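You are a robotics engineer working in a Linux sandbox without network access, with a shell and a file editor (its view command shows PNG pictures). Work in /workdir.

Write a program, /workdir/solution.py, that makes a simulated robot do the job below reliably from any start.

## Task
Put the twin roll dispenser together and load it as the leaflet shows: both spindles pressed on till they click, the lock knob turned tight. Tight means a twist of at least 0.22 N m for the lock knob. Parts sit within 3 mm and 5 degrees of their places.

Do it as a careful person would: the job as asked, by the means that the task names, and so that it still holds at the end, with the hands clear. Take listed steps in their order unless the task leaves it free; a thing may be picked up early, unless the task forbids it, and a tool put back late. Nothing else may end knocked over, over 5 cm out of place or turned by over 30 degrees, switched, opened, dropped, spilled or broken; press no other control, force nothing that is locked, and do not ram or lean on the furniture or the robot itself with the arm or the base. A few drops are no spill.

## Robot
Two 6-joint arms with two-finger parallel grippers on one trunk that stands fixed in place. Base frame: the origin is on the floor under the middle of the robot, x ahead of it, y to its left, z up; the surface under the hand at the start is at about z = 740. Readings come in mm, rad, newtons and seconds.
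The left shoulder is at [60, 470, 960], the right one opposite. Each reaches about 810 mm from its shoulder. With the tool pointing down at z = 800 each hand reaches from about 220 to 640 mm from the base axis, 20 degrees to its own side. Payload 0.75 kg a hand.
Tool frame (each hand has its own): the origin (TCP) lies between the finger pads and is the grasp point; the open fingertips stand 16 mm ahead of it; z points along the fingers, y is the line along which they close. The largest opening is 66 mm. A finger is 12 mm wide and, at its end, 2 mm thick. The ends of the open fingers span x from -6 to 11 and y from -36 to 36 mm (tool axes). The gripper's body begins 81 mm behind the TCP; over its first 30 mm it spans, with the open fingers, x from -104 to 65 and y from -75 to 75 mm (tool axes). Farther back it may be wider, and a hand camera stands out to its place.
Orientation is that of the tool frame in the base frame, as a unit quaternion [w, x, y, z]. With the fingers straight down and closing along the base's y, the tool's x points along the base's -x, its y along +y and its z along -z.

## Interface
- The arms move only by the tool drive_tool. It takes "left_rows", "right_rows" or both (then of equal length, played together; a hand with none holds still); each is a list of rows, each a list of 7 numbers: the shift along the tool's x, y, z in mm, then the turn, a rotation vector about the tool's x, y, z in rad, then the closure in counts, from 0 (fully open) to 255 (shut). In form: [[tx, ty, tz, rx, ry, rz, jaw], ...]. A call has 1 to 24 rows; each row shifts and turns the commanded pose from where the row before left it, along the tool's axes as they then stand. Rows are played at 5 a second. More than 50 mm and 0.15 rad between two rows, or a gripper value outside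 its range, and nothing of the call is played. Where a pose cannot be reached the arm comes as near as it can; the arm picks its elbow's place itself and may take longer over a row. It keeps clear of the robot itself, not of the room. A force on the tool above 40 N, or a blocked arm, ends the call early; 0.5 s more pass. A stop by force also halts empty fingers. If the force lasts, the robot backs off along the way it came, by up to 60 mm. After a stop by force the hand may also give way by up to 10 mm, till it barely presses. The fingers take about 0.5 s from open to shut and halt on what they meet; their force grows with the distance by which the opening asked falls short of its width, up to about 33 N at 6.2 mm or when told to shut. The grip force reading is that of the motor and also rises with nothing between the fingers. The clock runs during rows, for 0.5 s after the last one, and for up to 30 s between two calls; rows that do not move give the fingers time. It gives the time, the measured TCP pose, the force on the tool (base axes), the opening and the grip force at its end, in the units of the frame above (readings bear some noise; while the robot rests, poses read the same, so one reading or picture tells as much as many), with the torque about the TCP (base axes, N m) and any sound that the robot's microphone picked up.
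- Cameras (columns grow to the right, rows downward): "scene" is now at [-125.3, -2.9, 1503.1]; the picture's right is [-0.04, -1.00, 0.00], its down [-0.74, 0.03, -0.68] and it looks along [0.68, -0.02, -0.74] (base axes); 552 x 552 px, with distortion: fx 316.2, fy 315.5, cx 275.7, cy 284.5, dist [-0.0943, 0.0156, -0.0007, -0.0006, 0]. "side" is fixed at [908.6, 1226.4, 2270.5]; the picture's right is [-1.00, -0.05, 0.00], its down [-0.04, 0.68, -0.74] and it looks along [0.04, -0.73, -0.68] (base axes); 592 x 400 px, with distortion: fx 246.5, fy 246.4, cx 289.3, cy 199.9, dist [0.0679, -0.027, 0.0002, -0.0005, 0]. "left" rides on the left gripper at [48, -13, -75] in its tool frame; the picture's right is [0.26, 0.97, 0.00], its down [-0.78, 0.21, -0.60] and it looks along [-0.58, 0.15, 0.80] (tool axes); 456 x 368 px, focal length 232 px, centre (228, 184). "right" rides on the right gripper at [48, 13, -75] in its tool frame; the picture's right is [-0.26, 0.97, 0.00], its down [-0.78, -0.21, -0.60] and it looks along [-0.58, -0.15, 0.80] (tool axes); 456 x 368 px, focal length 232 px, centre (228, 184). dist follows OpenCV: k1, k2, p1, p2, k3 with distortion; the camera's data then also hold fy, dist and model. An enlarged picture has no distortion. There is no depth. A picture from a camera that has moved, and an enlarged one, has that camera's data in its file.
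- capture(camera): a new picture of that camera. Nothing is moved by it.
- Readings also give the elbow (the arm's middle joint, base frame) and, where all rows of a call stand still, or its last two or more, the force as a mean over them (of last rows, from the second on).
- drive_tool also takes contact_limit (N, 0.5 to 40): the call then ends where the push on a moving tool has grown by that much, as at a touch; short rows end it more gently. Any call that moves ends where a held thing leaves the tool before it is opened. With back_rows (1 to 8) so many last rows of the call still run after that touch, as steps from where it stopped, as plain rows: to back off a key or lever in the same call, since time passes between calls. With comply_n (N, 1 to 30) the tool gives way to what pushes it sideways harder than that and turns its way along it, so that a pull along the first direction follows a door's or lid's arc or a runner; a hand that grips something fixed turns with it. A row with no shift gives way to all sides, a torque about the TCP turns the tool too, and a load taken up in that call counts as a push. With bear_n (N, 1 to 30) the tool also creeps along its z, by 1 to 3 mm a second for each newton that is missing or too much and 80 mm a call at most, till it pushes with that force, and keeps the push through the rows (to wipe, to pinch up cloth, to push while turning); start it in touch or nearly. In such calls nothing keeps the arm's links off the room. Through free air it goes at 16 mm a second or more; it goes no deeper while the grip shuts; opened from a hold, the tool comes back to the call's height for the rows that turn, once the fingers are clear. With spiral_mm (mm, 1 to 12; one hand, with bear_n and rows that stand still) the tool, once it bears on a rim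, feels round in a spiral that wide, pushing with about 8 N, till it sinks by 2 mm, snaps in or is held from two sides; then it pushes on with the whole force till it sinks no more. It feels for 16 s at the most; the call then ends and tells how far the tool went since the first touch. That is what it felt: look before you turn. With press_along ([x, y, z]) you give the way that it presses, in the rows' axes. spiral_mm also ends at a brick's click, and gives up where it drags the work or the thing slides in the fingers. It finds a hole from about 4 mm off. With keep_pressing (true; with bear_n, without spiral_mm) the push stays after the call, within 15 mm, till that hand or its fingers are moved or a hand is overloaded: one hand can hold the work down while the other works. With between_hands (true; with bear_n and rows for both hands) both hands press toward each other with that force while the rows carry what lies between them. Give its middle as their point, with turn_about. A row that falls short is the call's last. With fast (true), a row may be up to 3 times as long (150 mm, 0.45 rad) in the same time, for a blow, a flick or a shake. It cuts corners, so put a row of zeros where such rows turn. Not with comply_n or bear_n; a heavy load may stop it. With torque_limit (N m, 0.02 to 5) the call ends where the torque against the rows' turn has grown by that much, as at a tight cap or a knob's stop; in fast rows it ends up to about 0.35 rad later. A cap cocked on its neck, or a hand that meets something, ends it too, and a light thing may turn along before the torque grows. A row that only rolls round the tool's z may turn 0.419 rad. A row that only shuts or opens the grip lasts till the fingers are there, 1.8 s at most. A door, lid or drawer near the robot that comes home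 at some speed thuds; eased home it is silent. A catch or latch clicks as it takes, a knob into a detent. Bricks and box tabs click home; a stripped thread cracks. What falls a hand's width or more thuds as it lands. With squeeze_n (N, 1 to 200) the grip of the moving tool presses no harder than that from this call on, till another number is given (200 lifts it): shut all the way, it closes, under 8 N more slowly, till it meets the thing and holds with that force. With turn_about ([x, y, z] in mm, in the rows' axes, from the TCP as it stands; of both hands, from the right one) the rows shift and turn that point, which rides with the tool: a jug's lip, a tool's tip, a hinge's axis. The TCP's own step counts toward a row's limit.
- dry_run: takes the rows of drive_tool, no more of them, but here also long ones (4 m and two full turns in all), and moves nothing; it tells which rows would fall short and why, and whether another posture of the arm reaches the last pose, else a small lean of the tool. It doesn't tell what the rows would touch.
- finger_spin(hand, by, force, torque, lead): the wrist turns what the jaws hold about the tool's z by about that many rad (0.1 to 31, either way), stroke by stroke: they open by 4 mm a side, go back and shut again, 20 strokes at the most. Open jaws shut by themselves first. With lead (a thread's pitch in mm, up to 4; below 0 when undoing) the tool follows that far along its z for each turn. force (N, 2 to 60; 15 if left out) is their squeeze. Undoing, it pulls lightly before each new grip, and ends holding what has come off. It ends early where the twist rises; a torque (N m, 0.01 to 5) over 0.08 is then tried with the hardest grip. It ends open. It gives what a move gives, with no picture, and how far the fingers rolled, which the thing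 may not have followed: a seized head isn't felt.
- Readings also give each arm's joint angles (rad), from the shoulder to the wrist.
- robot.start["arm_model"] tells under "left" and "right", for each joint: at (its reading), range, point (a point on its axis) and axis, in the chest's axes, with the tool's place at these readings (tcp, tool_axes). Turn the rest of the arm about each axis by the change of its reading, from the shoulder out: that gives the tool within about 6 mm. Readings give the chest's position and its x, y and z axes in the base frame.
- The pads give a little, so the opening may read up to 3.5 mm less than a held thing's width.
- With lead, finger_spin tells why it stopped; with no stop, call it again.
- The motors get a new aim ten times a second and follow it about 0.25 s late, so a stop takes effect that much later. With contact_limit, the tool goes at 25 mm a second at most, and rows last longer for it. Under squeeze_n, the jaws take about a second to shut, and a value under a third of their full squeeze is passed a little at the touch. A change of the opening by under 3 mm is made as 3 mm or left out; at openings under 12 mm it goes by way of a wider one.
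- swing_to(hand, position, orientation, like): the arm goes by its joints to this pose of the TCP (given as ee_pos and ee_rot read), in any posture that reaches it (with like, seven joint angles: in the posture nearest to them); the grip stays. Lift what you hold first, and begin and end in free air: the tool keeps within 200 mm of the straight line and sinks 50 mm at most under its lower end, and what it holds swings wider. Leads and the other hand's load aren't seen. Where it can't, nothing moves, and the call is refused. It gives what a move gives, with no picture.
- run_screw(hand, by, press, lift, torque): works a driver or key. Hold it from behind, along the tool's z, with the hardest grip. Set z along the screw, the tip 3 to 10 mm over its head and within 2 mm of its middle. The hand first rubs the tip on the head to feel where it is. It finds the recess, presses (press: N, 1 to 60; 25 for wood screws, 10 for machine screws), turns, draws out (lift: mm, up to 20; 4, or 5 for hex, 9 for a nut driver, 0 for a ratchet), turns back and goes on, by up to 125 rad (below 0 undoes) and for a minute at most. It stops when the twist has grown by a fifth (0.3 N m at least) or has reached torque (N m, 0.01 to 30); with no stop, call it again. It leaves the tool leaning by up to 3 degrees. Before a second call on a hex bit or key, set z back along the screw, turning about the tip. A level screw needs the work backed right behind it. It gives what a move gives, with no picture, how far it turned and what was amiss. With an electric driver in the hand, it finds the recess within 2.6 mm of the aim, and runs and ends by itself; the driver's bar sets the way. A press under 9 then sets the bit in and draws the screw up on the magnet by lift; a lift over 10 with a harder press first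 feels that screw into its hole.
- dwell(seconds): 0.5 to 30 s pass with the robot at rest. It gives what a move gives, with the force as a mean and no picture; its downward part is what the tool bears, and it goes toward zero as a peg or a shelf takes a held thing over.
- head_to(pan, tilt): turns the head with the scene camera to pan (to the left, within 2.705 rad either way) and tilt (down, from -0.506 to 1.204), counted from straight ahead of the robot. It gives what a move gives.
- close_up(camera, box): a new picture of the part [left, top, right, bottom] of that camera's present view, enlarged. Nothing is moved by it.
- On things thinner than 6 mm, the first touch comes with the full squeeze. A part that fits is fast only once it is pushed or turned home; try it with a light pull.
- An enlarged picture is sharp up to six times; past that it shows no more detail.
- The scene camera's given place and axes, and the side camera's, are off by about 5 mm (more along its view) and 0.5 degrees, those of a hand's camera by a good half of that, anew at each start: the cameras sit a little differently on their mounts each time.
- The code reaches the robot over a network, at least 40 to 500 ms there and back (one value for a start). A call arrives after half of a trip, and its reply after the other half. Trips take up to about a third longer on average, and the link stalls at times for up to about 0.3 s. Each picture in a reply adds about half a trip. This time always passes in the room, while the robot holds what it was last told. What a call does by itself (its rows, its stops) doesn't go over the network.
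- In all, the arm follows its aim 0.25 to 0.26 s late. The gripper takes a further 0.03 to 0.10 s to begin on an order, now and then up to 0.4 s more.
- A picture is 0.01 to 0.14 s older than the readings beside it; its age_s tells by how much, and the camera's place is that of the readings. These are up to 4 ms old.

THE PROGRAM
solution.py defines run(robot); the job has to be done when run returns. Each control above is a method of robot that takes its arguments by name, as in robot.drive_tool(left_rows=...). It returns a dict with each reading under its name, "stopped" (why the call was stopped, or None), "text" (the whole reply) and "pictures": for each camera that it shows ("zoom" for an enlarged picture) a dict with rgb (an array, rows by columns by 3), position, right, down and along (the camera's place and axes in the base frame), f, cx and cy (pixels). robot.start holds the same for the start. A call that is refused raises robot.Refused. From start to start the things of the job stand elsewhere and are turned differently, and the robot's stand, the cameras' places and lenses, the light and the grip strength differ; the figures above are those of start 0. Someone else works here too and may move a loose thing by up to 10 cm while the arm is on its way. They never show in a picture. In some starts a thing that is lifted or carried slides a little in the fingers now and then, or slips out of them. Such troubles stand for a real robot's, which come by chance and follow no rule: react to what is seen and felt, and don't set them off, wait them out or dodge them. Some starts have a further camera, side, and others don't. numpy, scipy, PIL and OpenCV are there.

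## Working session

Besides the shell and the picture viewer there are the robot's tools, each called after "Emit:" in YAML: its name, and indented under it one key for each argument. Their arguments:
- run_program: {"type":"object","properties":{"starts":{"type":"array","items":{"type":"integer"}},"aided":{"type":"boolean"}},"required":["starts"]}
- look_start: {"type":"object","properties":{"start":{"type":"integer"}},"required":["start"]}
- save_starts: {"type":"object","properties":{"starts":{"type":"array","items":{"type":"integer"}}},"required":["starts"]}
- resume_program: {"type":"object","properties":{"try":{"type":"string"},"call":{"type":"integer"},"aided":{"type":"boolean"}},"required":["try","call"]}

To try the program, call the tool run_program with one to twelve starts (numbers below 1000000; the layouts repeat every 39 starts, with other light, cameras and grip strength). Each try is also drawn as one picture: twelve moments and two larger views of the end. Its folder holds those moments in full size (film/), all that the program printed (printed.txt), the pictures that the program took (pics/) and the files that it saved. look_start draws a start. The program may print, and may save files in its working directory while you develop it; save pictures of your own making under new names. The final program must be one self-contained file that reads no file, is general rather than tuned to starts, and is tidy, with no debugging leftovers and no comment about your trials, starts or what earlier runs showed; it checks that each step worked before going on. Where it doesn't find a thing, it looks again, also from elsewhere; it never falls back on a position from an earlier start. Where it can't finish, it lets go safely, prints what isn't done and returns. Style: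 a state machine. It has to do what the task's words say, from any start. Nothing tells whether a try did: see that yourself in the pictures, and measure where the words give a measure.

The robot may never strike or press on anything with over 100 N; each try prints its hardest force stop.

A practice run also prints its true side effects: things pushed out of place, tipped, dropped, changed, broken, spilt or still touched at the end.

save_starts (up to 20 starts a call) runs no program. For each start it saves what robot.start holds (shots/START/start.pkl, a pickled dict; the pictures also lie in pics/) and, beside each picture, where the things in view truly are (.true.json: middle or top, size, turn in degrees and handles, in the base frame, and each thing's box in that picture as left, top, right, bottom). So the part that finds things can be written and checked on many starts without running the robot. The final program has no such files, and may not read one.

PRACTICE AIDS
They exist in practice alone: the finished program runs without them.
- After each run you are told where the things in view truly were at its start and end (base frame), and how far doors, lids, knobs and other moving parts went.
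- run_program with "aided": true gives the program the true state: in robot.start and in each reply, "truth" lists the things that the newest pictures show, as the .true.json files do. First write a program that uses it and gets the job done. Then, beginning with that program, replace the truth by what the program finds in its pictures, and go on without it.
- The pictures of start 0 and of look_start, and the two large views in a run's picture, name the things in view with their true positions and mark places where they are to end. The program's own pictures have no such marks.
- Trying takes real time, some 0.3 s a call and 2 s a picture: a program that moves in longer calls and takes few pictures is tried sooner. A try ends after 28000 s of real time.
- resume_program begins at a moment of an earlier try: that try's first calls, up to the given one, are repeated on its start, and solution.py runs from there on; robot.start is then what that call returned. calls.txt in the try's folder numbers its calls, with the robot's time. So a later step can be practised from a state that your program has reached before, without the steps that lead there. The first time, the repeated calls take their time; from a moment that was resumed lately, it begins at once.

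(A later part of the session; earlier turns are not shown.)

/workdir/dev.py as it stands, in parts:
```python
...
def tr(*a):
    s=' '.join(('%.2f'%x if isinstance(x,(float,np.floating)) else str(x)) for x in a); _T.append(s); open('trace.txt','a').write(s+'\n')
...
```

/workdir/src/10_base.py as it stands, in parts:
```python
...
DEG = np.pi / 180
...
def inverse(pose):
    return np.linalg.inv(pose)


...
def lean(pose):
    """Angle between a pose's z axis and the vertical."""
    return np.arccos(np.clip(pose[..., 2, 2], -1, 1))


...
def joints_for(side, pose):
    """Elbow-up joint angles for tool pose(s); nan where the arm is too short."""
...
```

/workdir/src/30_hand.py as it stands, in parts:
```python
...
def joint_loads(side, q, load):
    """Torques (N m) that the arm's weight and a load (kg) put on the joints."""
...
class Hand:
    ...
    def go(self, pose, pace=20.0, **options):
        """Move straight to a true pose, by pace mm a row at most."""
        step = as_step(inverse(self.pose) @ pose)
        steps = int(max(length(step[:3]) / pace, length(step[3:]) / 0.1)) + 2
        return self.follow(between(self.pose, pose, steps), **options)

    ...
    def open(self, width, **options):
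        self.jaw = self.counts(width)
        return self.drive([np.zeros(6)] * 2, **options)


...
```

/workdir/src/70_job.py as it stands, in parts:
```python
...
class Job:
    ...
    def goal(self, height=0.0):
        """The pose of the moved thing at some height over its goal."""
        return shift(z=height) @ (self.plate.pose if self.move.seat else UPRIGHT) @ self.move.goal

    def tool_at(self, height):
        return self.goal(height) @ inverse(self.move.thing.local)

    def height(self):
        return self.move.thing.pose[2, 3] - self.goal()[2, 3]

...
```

```bash
cd /workdir/runs/017*; cat trace.txt; cut -c1-150 calls.log; ls . pics
```

```text
hover rel [-0.5  -0.72 23.29] lean 0.1 F [0.3, -1.8, -2.2] w 34.20
12 rel [ 0.48 -2.5  15.2 ] lean 0.6 F [-2.1, 0.4, 1.7] w 34.20
6 rel [ 1.81 -2.82 11.5 ] lean 0.7 F [-0.5, 1.1, 3.5] w 34.20
   ! 101 stopped in row 4 (left hand): it sank and bears again, or is held from two sides; the commanded pose is now the measured one the left tool went since the first touch: [1.2, -0.9, -2.3] | heard: snap | stopped in row 4 (left hand): it sank and bears again, or is held from two sides; the commanded pose is now the measured one
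spiral rel [ 6.63 -5.89 -0.26] lean 3.9 F [-1.8, 2.8, 2.6] w 34.20
, -0.07]
right_wrist_torque: [0.02, 0.02, 0.02]
right_grip_width: 65.9
right_finger_force: 0.0
right_joint angles: [-0.777, -0.396, 0.0, 1.904, -0.003, 1.632, 0.003]
right_elbow: [17.2, -427.0, 1259.9]
left joints allow a turn about the tool's z of: [1.745, -4.363]
the left tool went since the first touch: [1.2, -0.9, -2.3]
chest position: [-0.2, 0.1, 960.1]
chest axes: [[1.0, 0.0, 0.0001], [0.0, 1.0, 0.0], [-0.0001, 0.0, 1.0]]
head pan, tilt: [-0.042, 0.901]
heard: snap
stopped in row 4 (left hand): it sank and bears again, or is held from two sides; the commanded pose is now the measured one
end 106 calls 153s sim 21s real seated 0
99 132.4 drive_tool left {} p[484.1, -17.5, 834.8] F[-2.1, 0.4, 1.7] w34.2 g23.7  
100 134.3 drive_tool left {} p[485.3, -17.8, 831.1] F[-0.5, 1.1, 3.5] w34.2 g24.0  
101 149.8 drive_tool left {'bear_n': 25, 'spiral_mm': 5, 'press_along': [-0.8104387245120963, 0.013034875584018493, 0.5856783808795709]} p[486.4, -19.
104 151.5 drive_tool left {} p[486.1, -18.8, 817.9] F[-0.8, 0.7, -0.3] w62.4 g0.0  
105 153.3 drive_tool left {} p[486.8, -20.3, 891.2] F[0.5, 0.0, -3.7] w62.4 g0.0  
.:
calls.log
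calls.txt
film
film.png
pics
printed.txt
solution.py
trace.txt
v_102_left.jpg
v_103_scene.jpg

pics:
126_zoom.json
126_zoom.png
127_zoom.json
127_zoom.png
130_zoom.json
130_zoom.png
```

```bash
cd /workdir; cat > hook.py <<'E'
def st(job,tag):
    m=job.move; h=m.hand; tr(tag,'rel',(inverse(job.goal())@m.thing.pose)[:3,3],'lean %.1f'%(lean(m.thing.pose)/DEG),'F',job.rig.robot.last[h.side+'_mean force'],'w',h.width,'dq',((joints_for(h.side,h.command)-h.q)*1e3).round(),'tau',joint_loads(h.side,h.q,-1/9.81)-joint_loads(h.side,h.q,0))
def EXP(job):
    m=job.move; h=m.hand; tr(h.q)
    h.go(job.tool_at(12),4,free=False); st(job,'12')
    for F in (0,5,10,15,20,25,30):
        h.load=.08-F/9.81; h.go(job.tool_at(max(0,job.height()-4)),4,free=False); st(job,F)
    h.load=0; h.go(job.tool_at(0),free=False); st(job,'off'); h.open(62); st(job,'open')
E
./rs 16 98 insert
```

```text
/workdir/runs/016_start12/snap_98_insert.pkl insert
```

Emit:
resume_program:
  try: "016_start12"
  call: 98

```text
start 12: the program ran to its end; ended at 146 s after 10 calls; force stops 0; side effects: none; picture: runs/018_start12/film.png
truly, at the start (base frame, mm): back plate middle [494.0, -78.0, 811.0], turned -89.0 degrees; dispenser cover middle [511.0, -462.0, 805.0], turned -79.0 degrees; shutter middle [364.0, -320.0, 793.0], turned -88.0 degrees; brake ring middle [288.0, 151.0, 745.0], turned -76.0 degrees; pink toilet roll middle [447.0, 161.0, 789.0], turned 165.0 degrees; brake ring middle [338.0, -5.0, 745.0], turned 23.0 degrees; pink toilet roll middle [401.0, 340.0, 789.0], turned 94.0 degrees; lock knob middle [287.0, -318.0, 751.0], turned -95.0 degrees; roll spindle middle [332.0, -136.0, 758.0], turned 168.0 degrees; roll spindle middle [582.0, 329.0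, 758.0], turned -162.0 degrees; slotted block middle [364.0, -320.0, 754.0], turned -88.0 degrees
truly, at the end (base frame, mm): back plate middle [493.0, -77.0, 811.0], turned -89.0 degrees; dispenser cover middle [511.0, -462.0, 805.0], turned -79.0 degrees; shutter middle [364.0, -320.0, 793.0], turned -88.0 degrees; brake ring middle [288.0, 151.0, 745.0], turned -76.0 degrees; pink toilet roll middle [447.0, 161.0, 789.0], turned 165.0 degrees; brake ring middle [338.0, -5.0, 745.0], turned 23.0 degrees; pink toilet roll middle [401.0, 340.0, 789.0], turned 94.0 degrees; lock knob middle [287.0, -318.0, 751.0], turned -95.0 degrees; roll spindle middle [332.0, -136.0, 758.0], turned 168.0 degrees; roll spindle middle [491.0, -14.0, 796.0], turned 180.0 degrees; dispenser leaflet middle [758.0, -55.0, 873.0], turned -105.0 degrees; slotted block middle [364.0, -320.0, 754.0], turned -88.0 degrees
end 108 calls 146s sim 17s real seated 0
```

```bash
cd /workdir/runs/018*; cat trace.txt
```

```text
[ 1.04  0.85  1.26 -1.25  0.68 -1.53]
12 rel [ 0.48 -2.5  15.2 ] lean 0.6 F [-0.84, 1.24, 1.99] w 34.20 dq [ -0.  -7. -12.   6.  -2.  -9.] tau [ 0.   -0.64 -0.37 -0.1   0.03  0.  ]
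0 rel [ 0.31 -2.09 13.39] lean 0.4 F [-3.35, 5.26, 2.78] w 34.20 dq [  0.  -8. -11.   5.  -2.  -6.] tau [ 0.   -0.63 -0.37 -0.1   0.03  0.  ]
5 rel [-0.88 -1.32  8.26] lean 0.4 F [-0.36, 1.63, 2.06] w 34.20 dq [ 2. -6. -5. -6.  4.  6.] tau [ 0.   -0.63 -0.37 -0.1   0.03  0.  ]
10 rel [-1.64  0.66  1.67] lean 0.3 F [-0.21, 0.52, 4.57] w 34.20 dq [ 1. -0. -6.  2.  4. -4.] tau [ 0.   -0.63 -0.36 -0.1   0.03  0.  ]
15 rel [-1.08  0.2   1.17] lean 0.4 F [-2.47, 4.03, 10.6] w 34.20 dq [-1. 10. -5. 11. -2. -4.] tau [ 0.   -0.63 -0.36 -0.1   0.04  0.  ]
20 rel [-0.9   0.19  0.78] lean 0.7 F [-3.08, 4.43, 15.11] w 34.20 dq [-2. 22. -3. 24. -1. -8.] tau [ 0.   -0.63 -0.36 -0.1   0.04  0.  ]
   ! 105  heard: snap
25 rel [-0.87  0.36 -0.04] lean 0.5 F [-4.45, 6.87, 19.63] w 34.60 dq [ -2.  32.   1.  24.  -5. -13.] tau [ 0.   -0.63 -0.36 -0.1   0.04  0.  ]
30 rel [-0.24  0.   -0.33] lean 0.6 F [-6.43, 9.3, 23.89] w 34.60 dq [ -2.  42.   7.  28.  -7. -16.] tau [ 0.   -0.63 -0.36 -0.1   0.04  0.  ]
off rel [-0.2  -0.2  -0.43] lean 0.2 F [-2.98, 3.39, 4.72] w 34.60 dq [ -0. -10. -12.   6.  -6.  -6.] tau [ 0.   -0.63 -0.36 -0.1   0.03  0.  ]
open rel [-1.47 -1.   -0.81] lean 0.3 F [-1.5, 1.78, 1.28] w 62.40 dq [  0.  -9. -12.  -5.  -0.   8.] tau [ 0.   -0.63 -0.36 -0.1   0.03  0.  ]
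end 108 calls 146s sim 17s real seated 0
```

```bash
cd /workdir && ls && wc -l src/* dev.py
```

```text
an1.py
an10.py
an11.py
an12.py
an13.py
an14.py
an15.py
an16.py
an17.py
an18.py
an2.py
an3.py
an4.py
an5.py
an6.py
an7.py
an8.py
an9.py
build.py
dev.py
e.py
e2.py
exp_base.py
hook.py
lay.py
pics
resume.txt
rs
runs
sh.py
shots
simplan.py
snap.py
solution.py
sp.sh
src
start0
t1.py
tmp
tools.py
viz.py
  159 src/10_base.py
  145 src/20_view.py
   66 src/25_calib.py
  208 src/30_hand.py
  179 src/40_shapes.py
  244 src/45_vision.py
  147 src/50_bench.py
  346 src/60_plan.py
  207 src/70_job.py
   71 dev.py
 1772 total
```

```bash
cd /workdir && cat src/70_job.py && cat dev.py && cat hook.py && cat rs
```

```text
# ------------------------------------------------------------------ the job

# Postures for the calibration, for the right arm: x, y, z, then pitch, tilt and roll in degrees.
TOUR = ((340, -470, 960, 0, 0, 0), (330, -250, 1000, -15, 0, 0), (380, -80, 950, 0, 0, -69),
        (420, -130, 960, 22, 0, 75), (520, -300, 950, 15, 0, 143), (520, -440, 960, 0, 0, -143),
        (450, -540, 1000, -10, 0, 75), (400, -350, 950, 0, 22, 29), (420, -220, 950, 0, -22, -29),
        (470, -30, 960, 35, 0, 0))


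def tour_posture(x, y, z, pitch, tilt, roll):
    facing = turn(Z, np.arctan2(*(np.array([x, y]) - shoulder("right")[:2])[::-1]))
    return joints_for("right", shift(x, y, z) @ facing @ turn(X, tilt * DEG) @ pointing(0, pitch * DEG, roll * DEG))


def around(points, margin):
    """Corners of a box around some points."""
    return np.array(list(itertools.product(*zip(points.min(0) - margin, points.max(0) + margin))))


class Job:
    """The state machine. Each state is a method that does its work and returns the next state."""

    def __init__(self, robot):
        self.rig, self.bench, self.seats = Rig(robot), Bench(), leaflet()
        self.wood_tones, self.move, self.setbacks = {}, None, 0

    def run(self, state):
        while state:
            try:
                state = state()
            except Trouble as trouble:
                print(trouble)
                state = self.recover

    # -------- helpers

    @property
    def plate(self):
        return self.bench.one(PLATE)

    def load_of(self, hand):
        return next((thing for thing in self.bench.things if thing.carrier is hand), None)

    def travel(self, hand, pose):
        """Take a hand and what it holds over everything to a pose."""
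        load = self.load_of(hand)
        points = hand_points(hand.width)
        if load:
            points = np.vstack([points, carry(inverse(hand.pose), skin(load.bodies, 16))])
        path = route(hand, hand.pose, pose, points, [self.bench.relief(margin, without=load) for margin in (21, 9, 3)])
        if path is None:
            raise Trouble(f"there is no way for the {hand.side} hand")
        hand.follow(path)

    def park(self, hand):
        if abs(hand.q - PARKED).max() > 0.1:
            self.travel(hand, self.rig.calibration.tool(hand.side, PARKED))
            hand.swing(PARKED)

    def look(self, camera, points):
        view = self.rig.view(camera, points)
        return [sort_colours(view, self.wood_tones)] if view else []

    def arms(self):
        return [body for hand in self.rig.hands.values() for body in hand.bodies("scene")]

    def goal(self, height=0.0):
        """The pose of the moved thing at some height over its goal."""
        return shift(z=height) @ (self.plate.pose if self.move.seat else UPRIGHT) @ self.move.goal

    def tool_at(self, height):
        return self.goal(height) @ inverse(self.move.thing.local)

    def height(self):
        return self.move.thing.pose[2, 3] - self.goal()[2, 3]

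    def confirm_hold(self):
        hand, thing = self.move.hand, self.move.thing
        if not -5 - 8 * (thing.shape is ROLL) < hand.width - HANDLING[thing.shape].width < 6 or hand.width < 1:
            raise Trouble(f"the {thing.shape.name} is not in the hand")

    # -------- states

    def calibrate(self):
        """Fit the errors of the cameras and the arms to the grain of the bench."""
        rig = self.rig
        for hand in rig.hands.values():
            hand.swing(PARKED)
        tiles = [rig.picture("scene", around(np.array([[x, y, TABLE]]), (125, 125, 0)))
                 for x in (370, 660) for y in range(-560, 561, 280)]
        given = picture_pose(tiles[0])
        grain = BenchMap([View("scene", tile, given) for tile in tiles])
        for side, hand in rig.hands.items():
            for stop in TOUR:
                hand.swing(tour_posture(*stop))
                picture = rig.picture(side)
                view = View(side, picture, picture_pose(picture))
                matches = grain.locate(view)
                if matches:
                    rig.calibration.add(view, picture_pose(picture), hand.q, matches, given)
            hand.swing(PARKED)
        rig.calibration.solve(given)
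        return self.survey

    def survey(self):
        """With the arms out of the way, find where everything stands."""
        bench = self.bench
        for hand in self.rig.hands.values():
            self.park(hand)
        tiles = [self.rig.view("scene", around(np.array([[560, y, TABLE]]), (350, 190, 0)))
                 for y in (-185, 185, -555, 555)]
        view = sort_colours(BenchMap(tiles).view, self.wood_tones)
        if not bench.top.any():
            bench.outline_top(view)
        for thing in [thing for thing in bench.things if not thing.carrier and thing.shape is not BLOCK]:
            score = bench.track(thing, [view], self.arms())
            if score is not None and score < SURE:
                bench.things.remove(thing)
        bench.search(view, self.arms())
        bench.map_the_rest(view, self.arms())
        return self.choose

    def choose(self):
        """Plan the next move: a part to its seat or to a stopover, or the plate into better reach."""
        empty = [seat for seat in self.seats if not seat.part]
        if not empty:
            return None
        self.move = next_move(self.rig, self.bench, empty)
        if not self.move:
            raise Trouble(f"there is no way to fit the {empty[0].shape.name}")
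        return self.transport if self.move.thing.carrier else self.approach

    def approach(self):
        """Bring the open hand over the thing and see that it is still there."""
        move, hand, thing = self.move, self.move.hand, self.move.thing
        hand.jaw = hand.counts(HANDLING[thing.shape].opening)
        self.travel(hand, shift(z=PICK_HOVER) @ thing.pose @ move.grip)
        before = thing.middle
        score = self.bench.track(thing, self.look(hand.side, around(thing.points, 15)), hand.bodies(hand.side))
        if (score or 0) < SURE or length(thing.middle - before) > 10:
            raise Trouble(f"the {thing.shape.name} is no longer where it was")
        return self.grip

    def grip(self):
        move, hand, thing = self.move, self.move.hand, self.move.thing
        way, pick = HANDLING[thing.shape], thing.pose @ move.grip
        hand.settle(shift(z=PICK_HOVER - 10) @ pick, 1.5)
        hand.go(shift(z=4) @ pick, 10)
        hand.settle(pick, 1.0)
        hand.open(0, squeeze_n=way.squeeze)
        self.confirm_hold()
        thing.put_on(hand)
        thing.local = shift(y=inverse(move.grip)[1, 3] - thing.local[1, 3]) @ thing.local
        hand.load = thing.shape.mass
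        return self.transport

    def transport(self):
        move, hand = self.move, self.move.hand
        move.grip = inverse(move.thing.local)
        path = Planner(self.rig, self.bench, move.thing).carrying(move, hand.pose)
        if path is None:
            raise Trouble(f"there is no way to carry the {move.thing.shape.name}")
        hand.follow(path)
        self.confirm_hold()
        return self.align

    def align(self):
        """See how the thing lies in the hand and where the plate is, and set it right over its goal."""
        move, hand, thing = self.move, self.move.hand, self.move.thing
        for _ in range(3):
            points = around(np.vstack([thing.points, self.plate.points]) if move.seat else thing.points, 8)
            views = self.look(hand.side, points) + self.look("scene", points)
            if move.seat:
                score = self.bench.track(self.plate, views, self.arms())
                if score is not None and score < SURE:
                    raise Trouble("the back plate is no longer where it was")
            judge(thing, views, self.arms() + bodies_of(other for other in self.bench.things if other is not thing),
                  IN_HAND, frame=hand.pose)
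            miss = length(carry(thing.pose, thing.shape.points) - carry(self.goal(move.hover), thing.shape.points)).max()
            hand.settle(self.tool_at(move.hover), 0.5, thing.local[:3, 3])
            if miss < 3:
                break
        return self.insert

    def insert(self):
        move, hand = self.move, self.move.hand
        hand.go(self.tool_at(move.rise - 2), 5, free=False)
        return self.release

    def release(self):
        move, hand, thing = self.move, self.move.hand, self.move.thing
        hand.open(HANDLING[thing.shape].opening)
        thing.put_on(self.plate if move.seat else None)
        thing.pose, hand.load = self.goal(), 0.0
        if move.seat:
            move.seat.part = thing
        return self.survey

    def recover(self):
        return None


def run(robot):
    job = Job(robot)
    job.run(job.calibrate)
# ---- dev only
import pickle as _pk, time as _tm, os as _os, sys as _sys, traceback as _tb, io as _io
np.set_printoptions(precision=2,suppress=True,linewidth=200)
_T=[]
def tr(*a):
    s=' '.join(('%.2f'%x if isinstance(x,(float,np.floating)) else str(x)) for x in a); _T.append(s); open('trace.txt','a').write(s+'\n')
class Logged:
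    def __init__(s,robot):
        s.r=robot; s.start=robot.start; s.Refused=robot.Refused; s.n=0; s.t=robot.start.get('time',0); s.last=robot.start; s.truth=None
    def __getattr__(s,k):
        f=getattr(s.r,k)
        def g(**a):
            r=f(**a); s.n+=1; s.t=r.get('time',s.t); s.truth=r.get('truth',s.truth)
            if 'time' in r:
                s.last=r; h=a.get('hand') or ('left' if 'left_rows' in a else 'right')
                ex=[l for l in r['text'].split('\n') if not l.startswith(('time','left','right','chest','head')) or 'turned' in l or 'rolled' in l]
                open('calls.log','a').write('%d %.1f %s %s %s p%s F%s w%s g%s %s %s\n'%(s.n,s.t,k,h,{x:y for x,y in a.items() if x not in('left_rows','right_rows','position','orientation','like','hand')},r[h+'_ee_pos'],r[h+'_ft_force'],r[h+'_grip_width'],r[h+'_finger_force'],r['stopped'] or '',ex or ''))
                if ex or r['stopped']: tr('   !',s.n,r['stopped'] or '',' | '.join(ex)[:300])
            return r
        return g
def _consts():
    d={k:v for k,v in globals().items() if isinstance(v,(type,Shape,Solid)) and getattr(v,'__module__',__name__)==__name__}
    return d
def _save(job,R,state):
    ids={id(v):k for k,v in _consts().items()}; ids[id(R)]='robot'
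    class P(_pk.Pickler):
        def persistent_id(s,o): return ids.get(id(o))
    import zlib
    b=_io.BytesIO(); P(b).dump((job,R.n,state)); open('snap_%d_%s.pkl'%(R.n,state),'wb').write(zlib.compress(b.getvalue(),1))
def _load(path,R):
    import zlib
    class U(_pk.Unpickler):
        def persistent_load(s,k): return R if k=='robot' else globals()[k]
    return U(_io.BytesIO(zlib.decompress(open(path,'rb').read()))).load()
exec(open('/workdir/viz.py').read())
_views=[]
_look=Job.look
def _l(s,*a,**k):
    v=_look(s,*a,**k); _views.extend((s.rig.robot.n,x,s.arms()) for x in v); return v
Job.look=_l
_judge=judge; _quiet=[0]
def judge(thing,views,hiding,*a,**k):
    b=thing.pose; m=thing.middle; r=_judge(thing,views,hiding,*a,**k)
    if 'reaches' not in k and (views[0].size[0]<1000 or length(thing.middle-m)>2 or (r or 0)<.6):
        tr('   fit',thing.shape.name,[v.camera[0] for v in views],r if r is None else round(r,2),thing.middle-m,as_step(thing.pose@inverse(b))[3:]/DEG)
    return r
_bm=Bench.map_the_rest
def _m(s,view,hiding):
    _bm(s,view,hiding)
    H=s.relief(3).heights-TABLE
    cv2.imwrite('map.jpg',np.vstack([cv2.resize(overlay(view,s.things,hiding,1),None,fx=.6,fy=.6,interpolation=cv2.INTER_AREA)[::-1,::-1,::-1],cv2.resize(np.uint8(np.dstack([s.top*100,s.bare*100,np.clip(H*.8+(H>0)*50,0,255)])),(1020,480),interpolation=cv2.INTER_NEAREST)[::-1,::-1]]))
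Bench.map_the_rest=_m
def run(robot):
    R=Logged(robot); t0=_tm.time()
    if R.t>0:
        w=open('/workdir/resume.txt').read().split(); job,R.n,name=_load(w[0],R); state=getattr(job,w[1] if len(w)>1 else name)
    else: job=Job(R); state=job.calibrate
    if _os.path.exists('/workdir/hook.py'): exec(open('/workdir/hook.py').read(),globals())
    if globals().get("EXP"): EXP(job); state=None
    try:
        while state:
            _save(job,R,state.__name__); m=job.move; name=state.__name__
            if globals().get('STOP') and STOP(job,name): break
            tr('%d %.0fs %s'%(R.n,R.t,name),*([m.thing.shape.name,m.hand.side,'seat' if m.seat else 'spot %s'%m.goal[:2,3],'cost %.1f pitch %d->%d rise %d'%(m.cost,180-lean(m.thing.pose@m.grip)/DEG,180-lean(job.goal()@m.grip)/DEG,m.rise)] if name=='approach' else []))
            try: state=state()
            except Trouble as e: tr('TROUBLE',e); state=job.on_trouble(e) if hasattr(job,'on_trouble') else job.recover
            for n,v,hid in _views: cv2.imwrite('v_%d_%s.jpg'%(n,v.camera),overlay(v,job.bench.things,hid,2)[...,::-1],[1,88])
            _views.clear()
    except Exception: tr(_tb.format_exc()[-900:])
    tr('end %d calls %.0fs sim %.0fs real'%(R.n,R.t,_tm.time()-t0),'seated',sum(bool(s.part) for s in job.seats))
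    print('\n'.join([l for l in _T[:-1] if l.startswith(('TROUBLE','Trace'))][-4:]+_T[-1:]))
def st(job,tag):
    m=job.move; h=m.hand; tr(tag,'rel',(inverse(job.goal())@m.thing.pose)[:3,3],'lean %.1f'%(lean(m.thing.pose)/DEG),'F',job.rig.robot.last[h.side+'_mean force'],'w',h.width,'dq',((joints_for(h.side,h.command)-h.q)*1e3).round(),'tau',joint_loads(h.side,h.q,-1/9.81)-joint_loads(h.side,h.q,0))
def EXP(job):
    m=job.move; h=m.hand; tr(h.q)
    h.go(job.tool_at(12),4,free=False); st(job,'12')
    for F in (0,5,10,15,20,25,30):
        h.load=.08-F/9.81; h.go(job.tool_at(max(0,job.height()-4)),4,free=False); st(job,F)
    h.load=0; h.go(job.tool_at(0),free=False); st(job,'off'); h.open(62); st(job,'open')
#!/bin/bash
# rs RUN CALL STATE : set the resume point
cd /workdir; f=$(ls runs/$(printf %03d $1)_*/snap_$2_$3.pkl 2>/dev/null | head -1); [ -z "$f" ] && f=$(ls runs/$(printf %03d $1)_*/snap_$2[._]*pkl | head -1); echo "/workdir/$f $3" > resume.txt; cat resume.txt; python3 build.py dev.py
```

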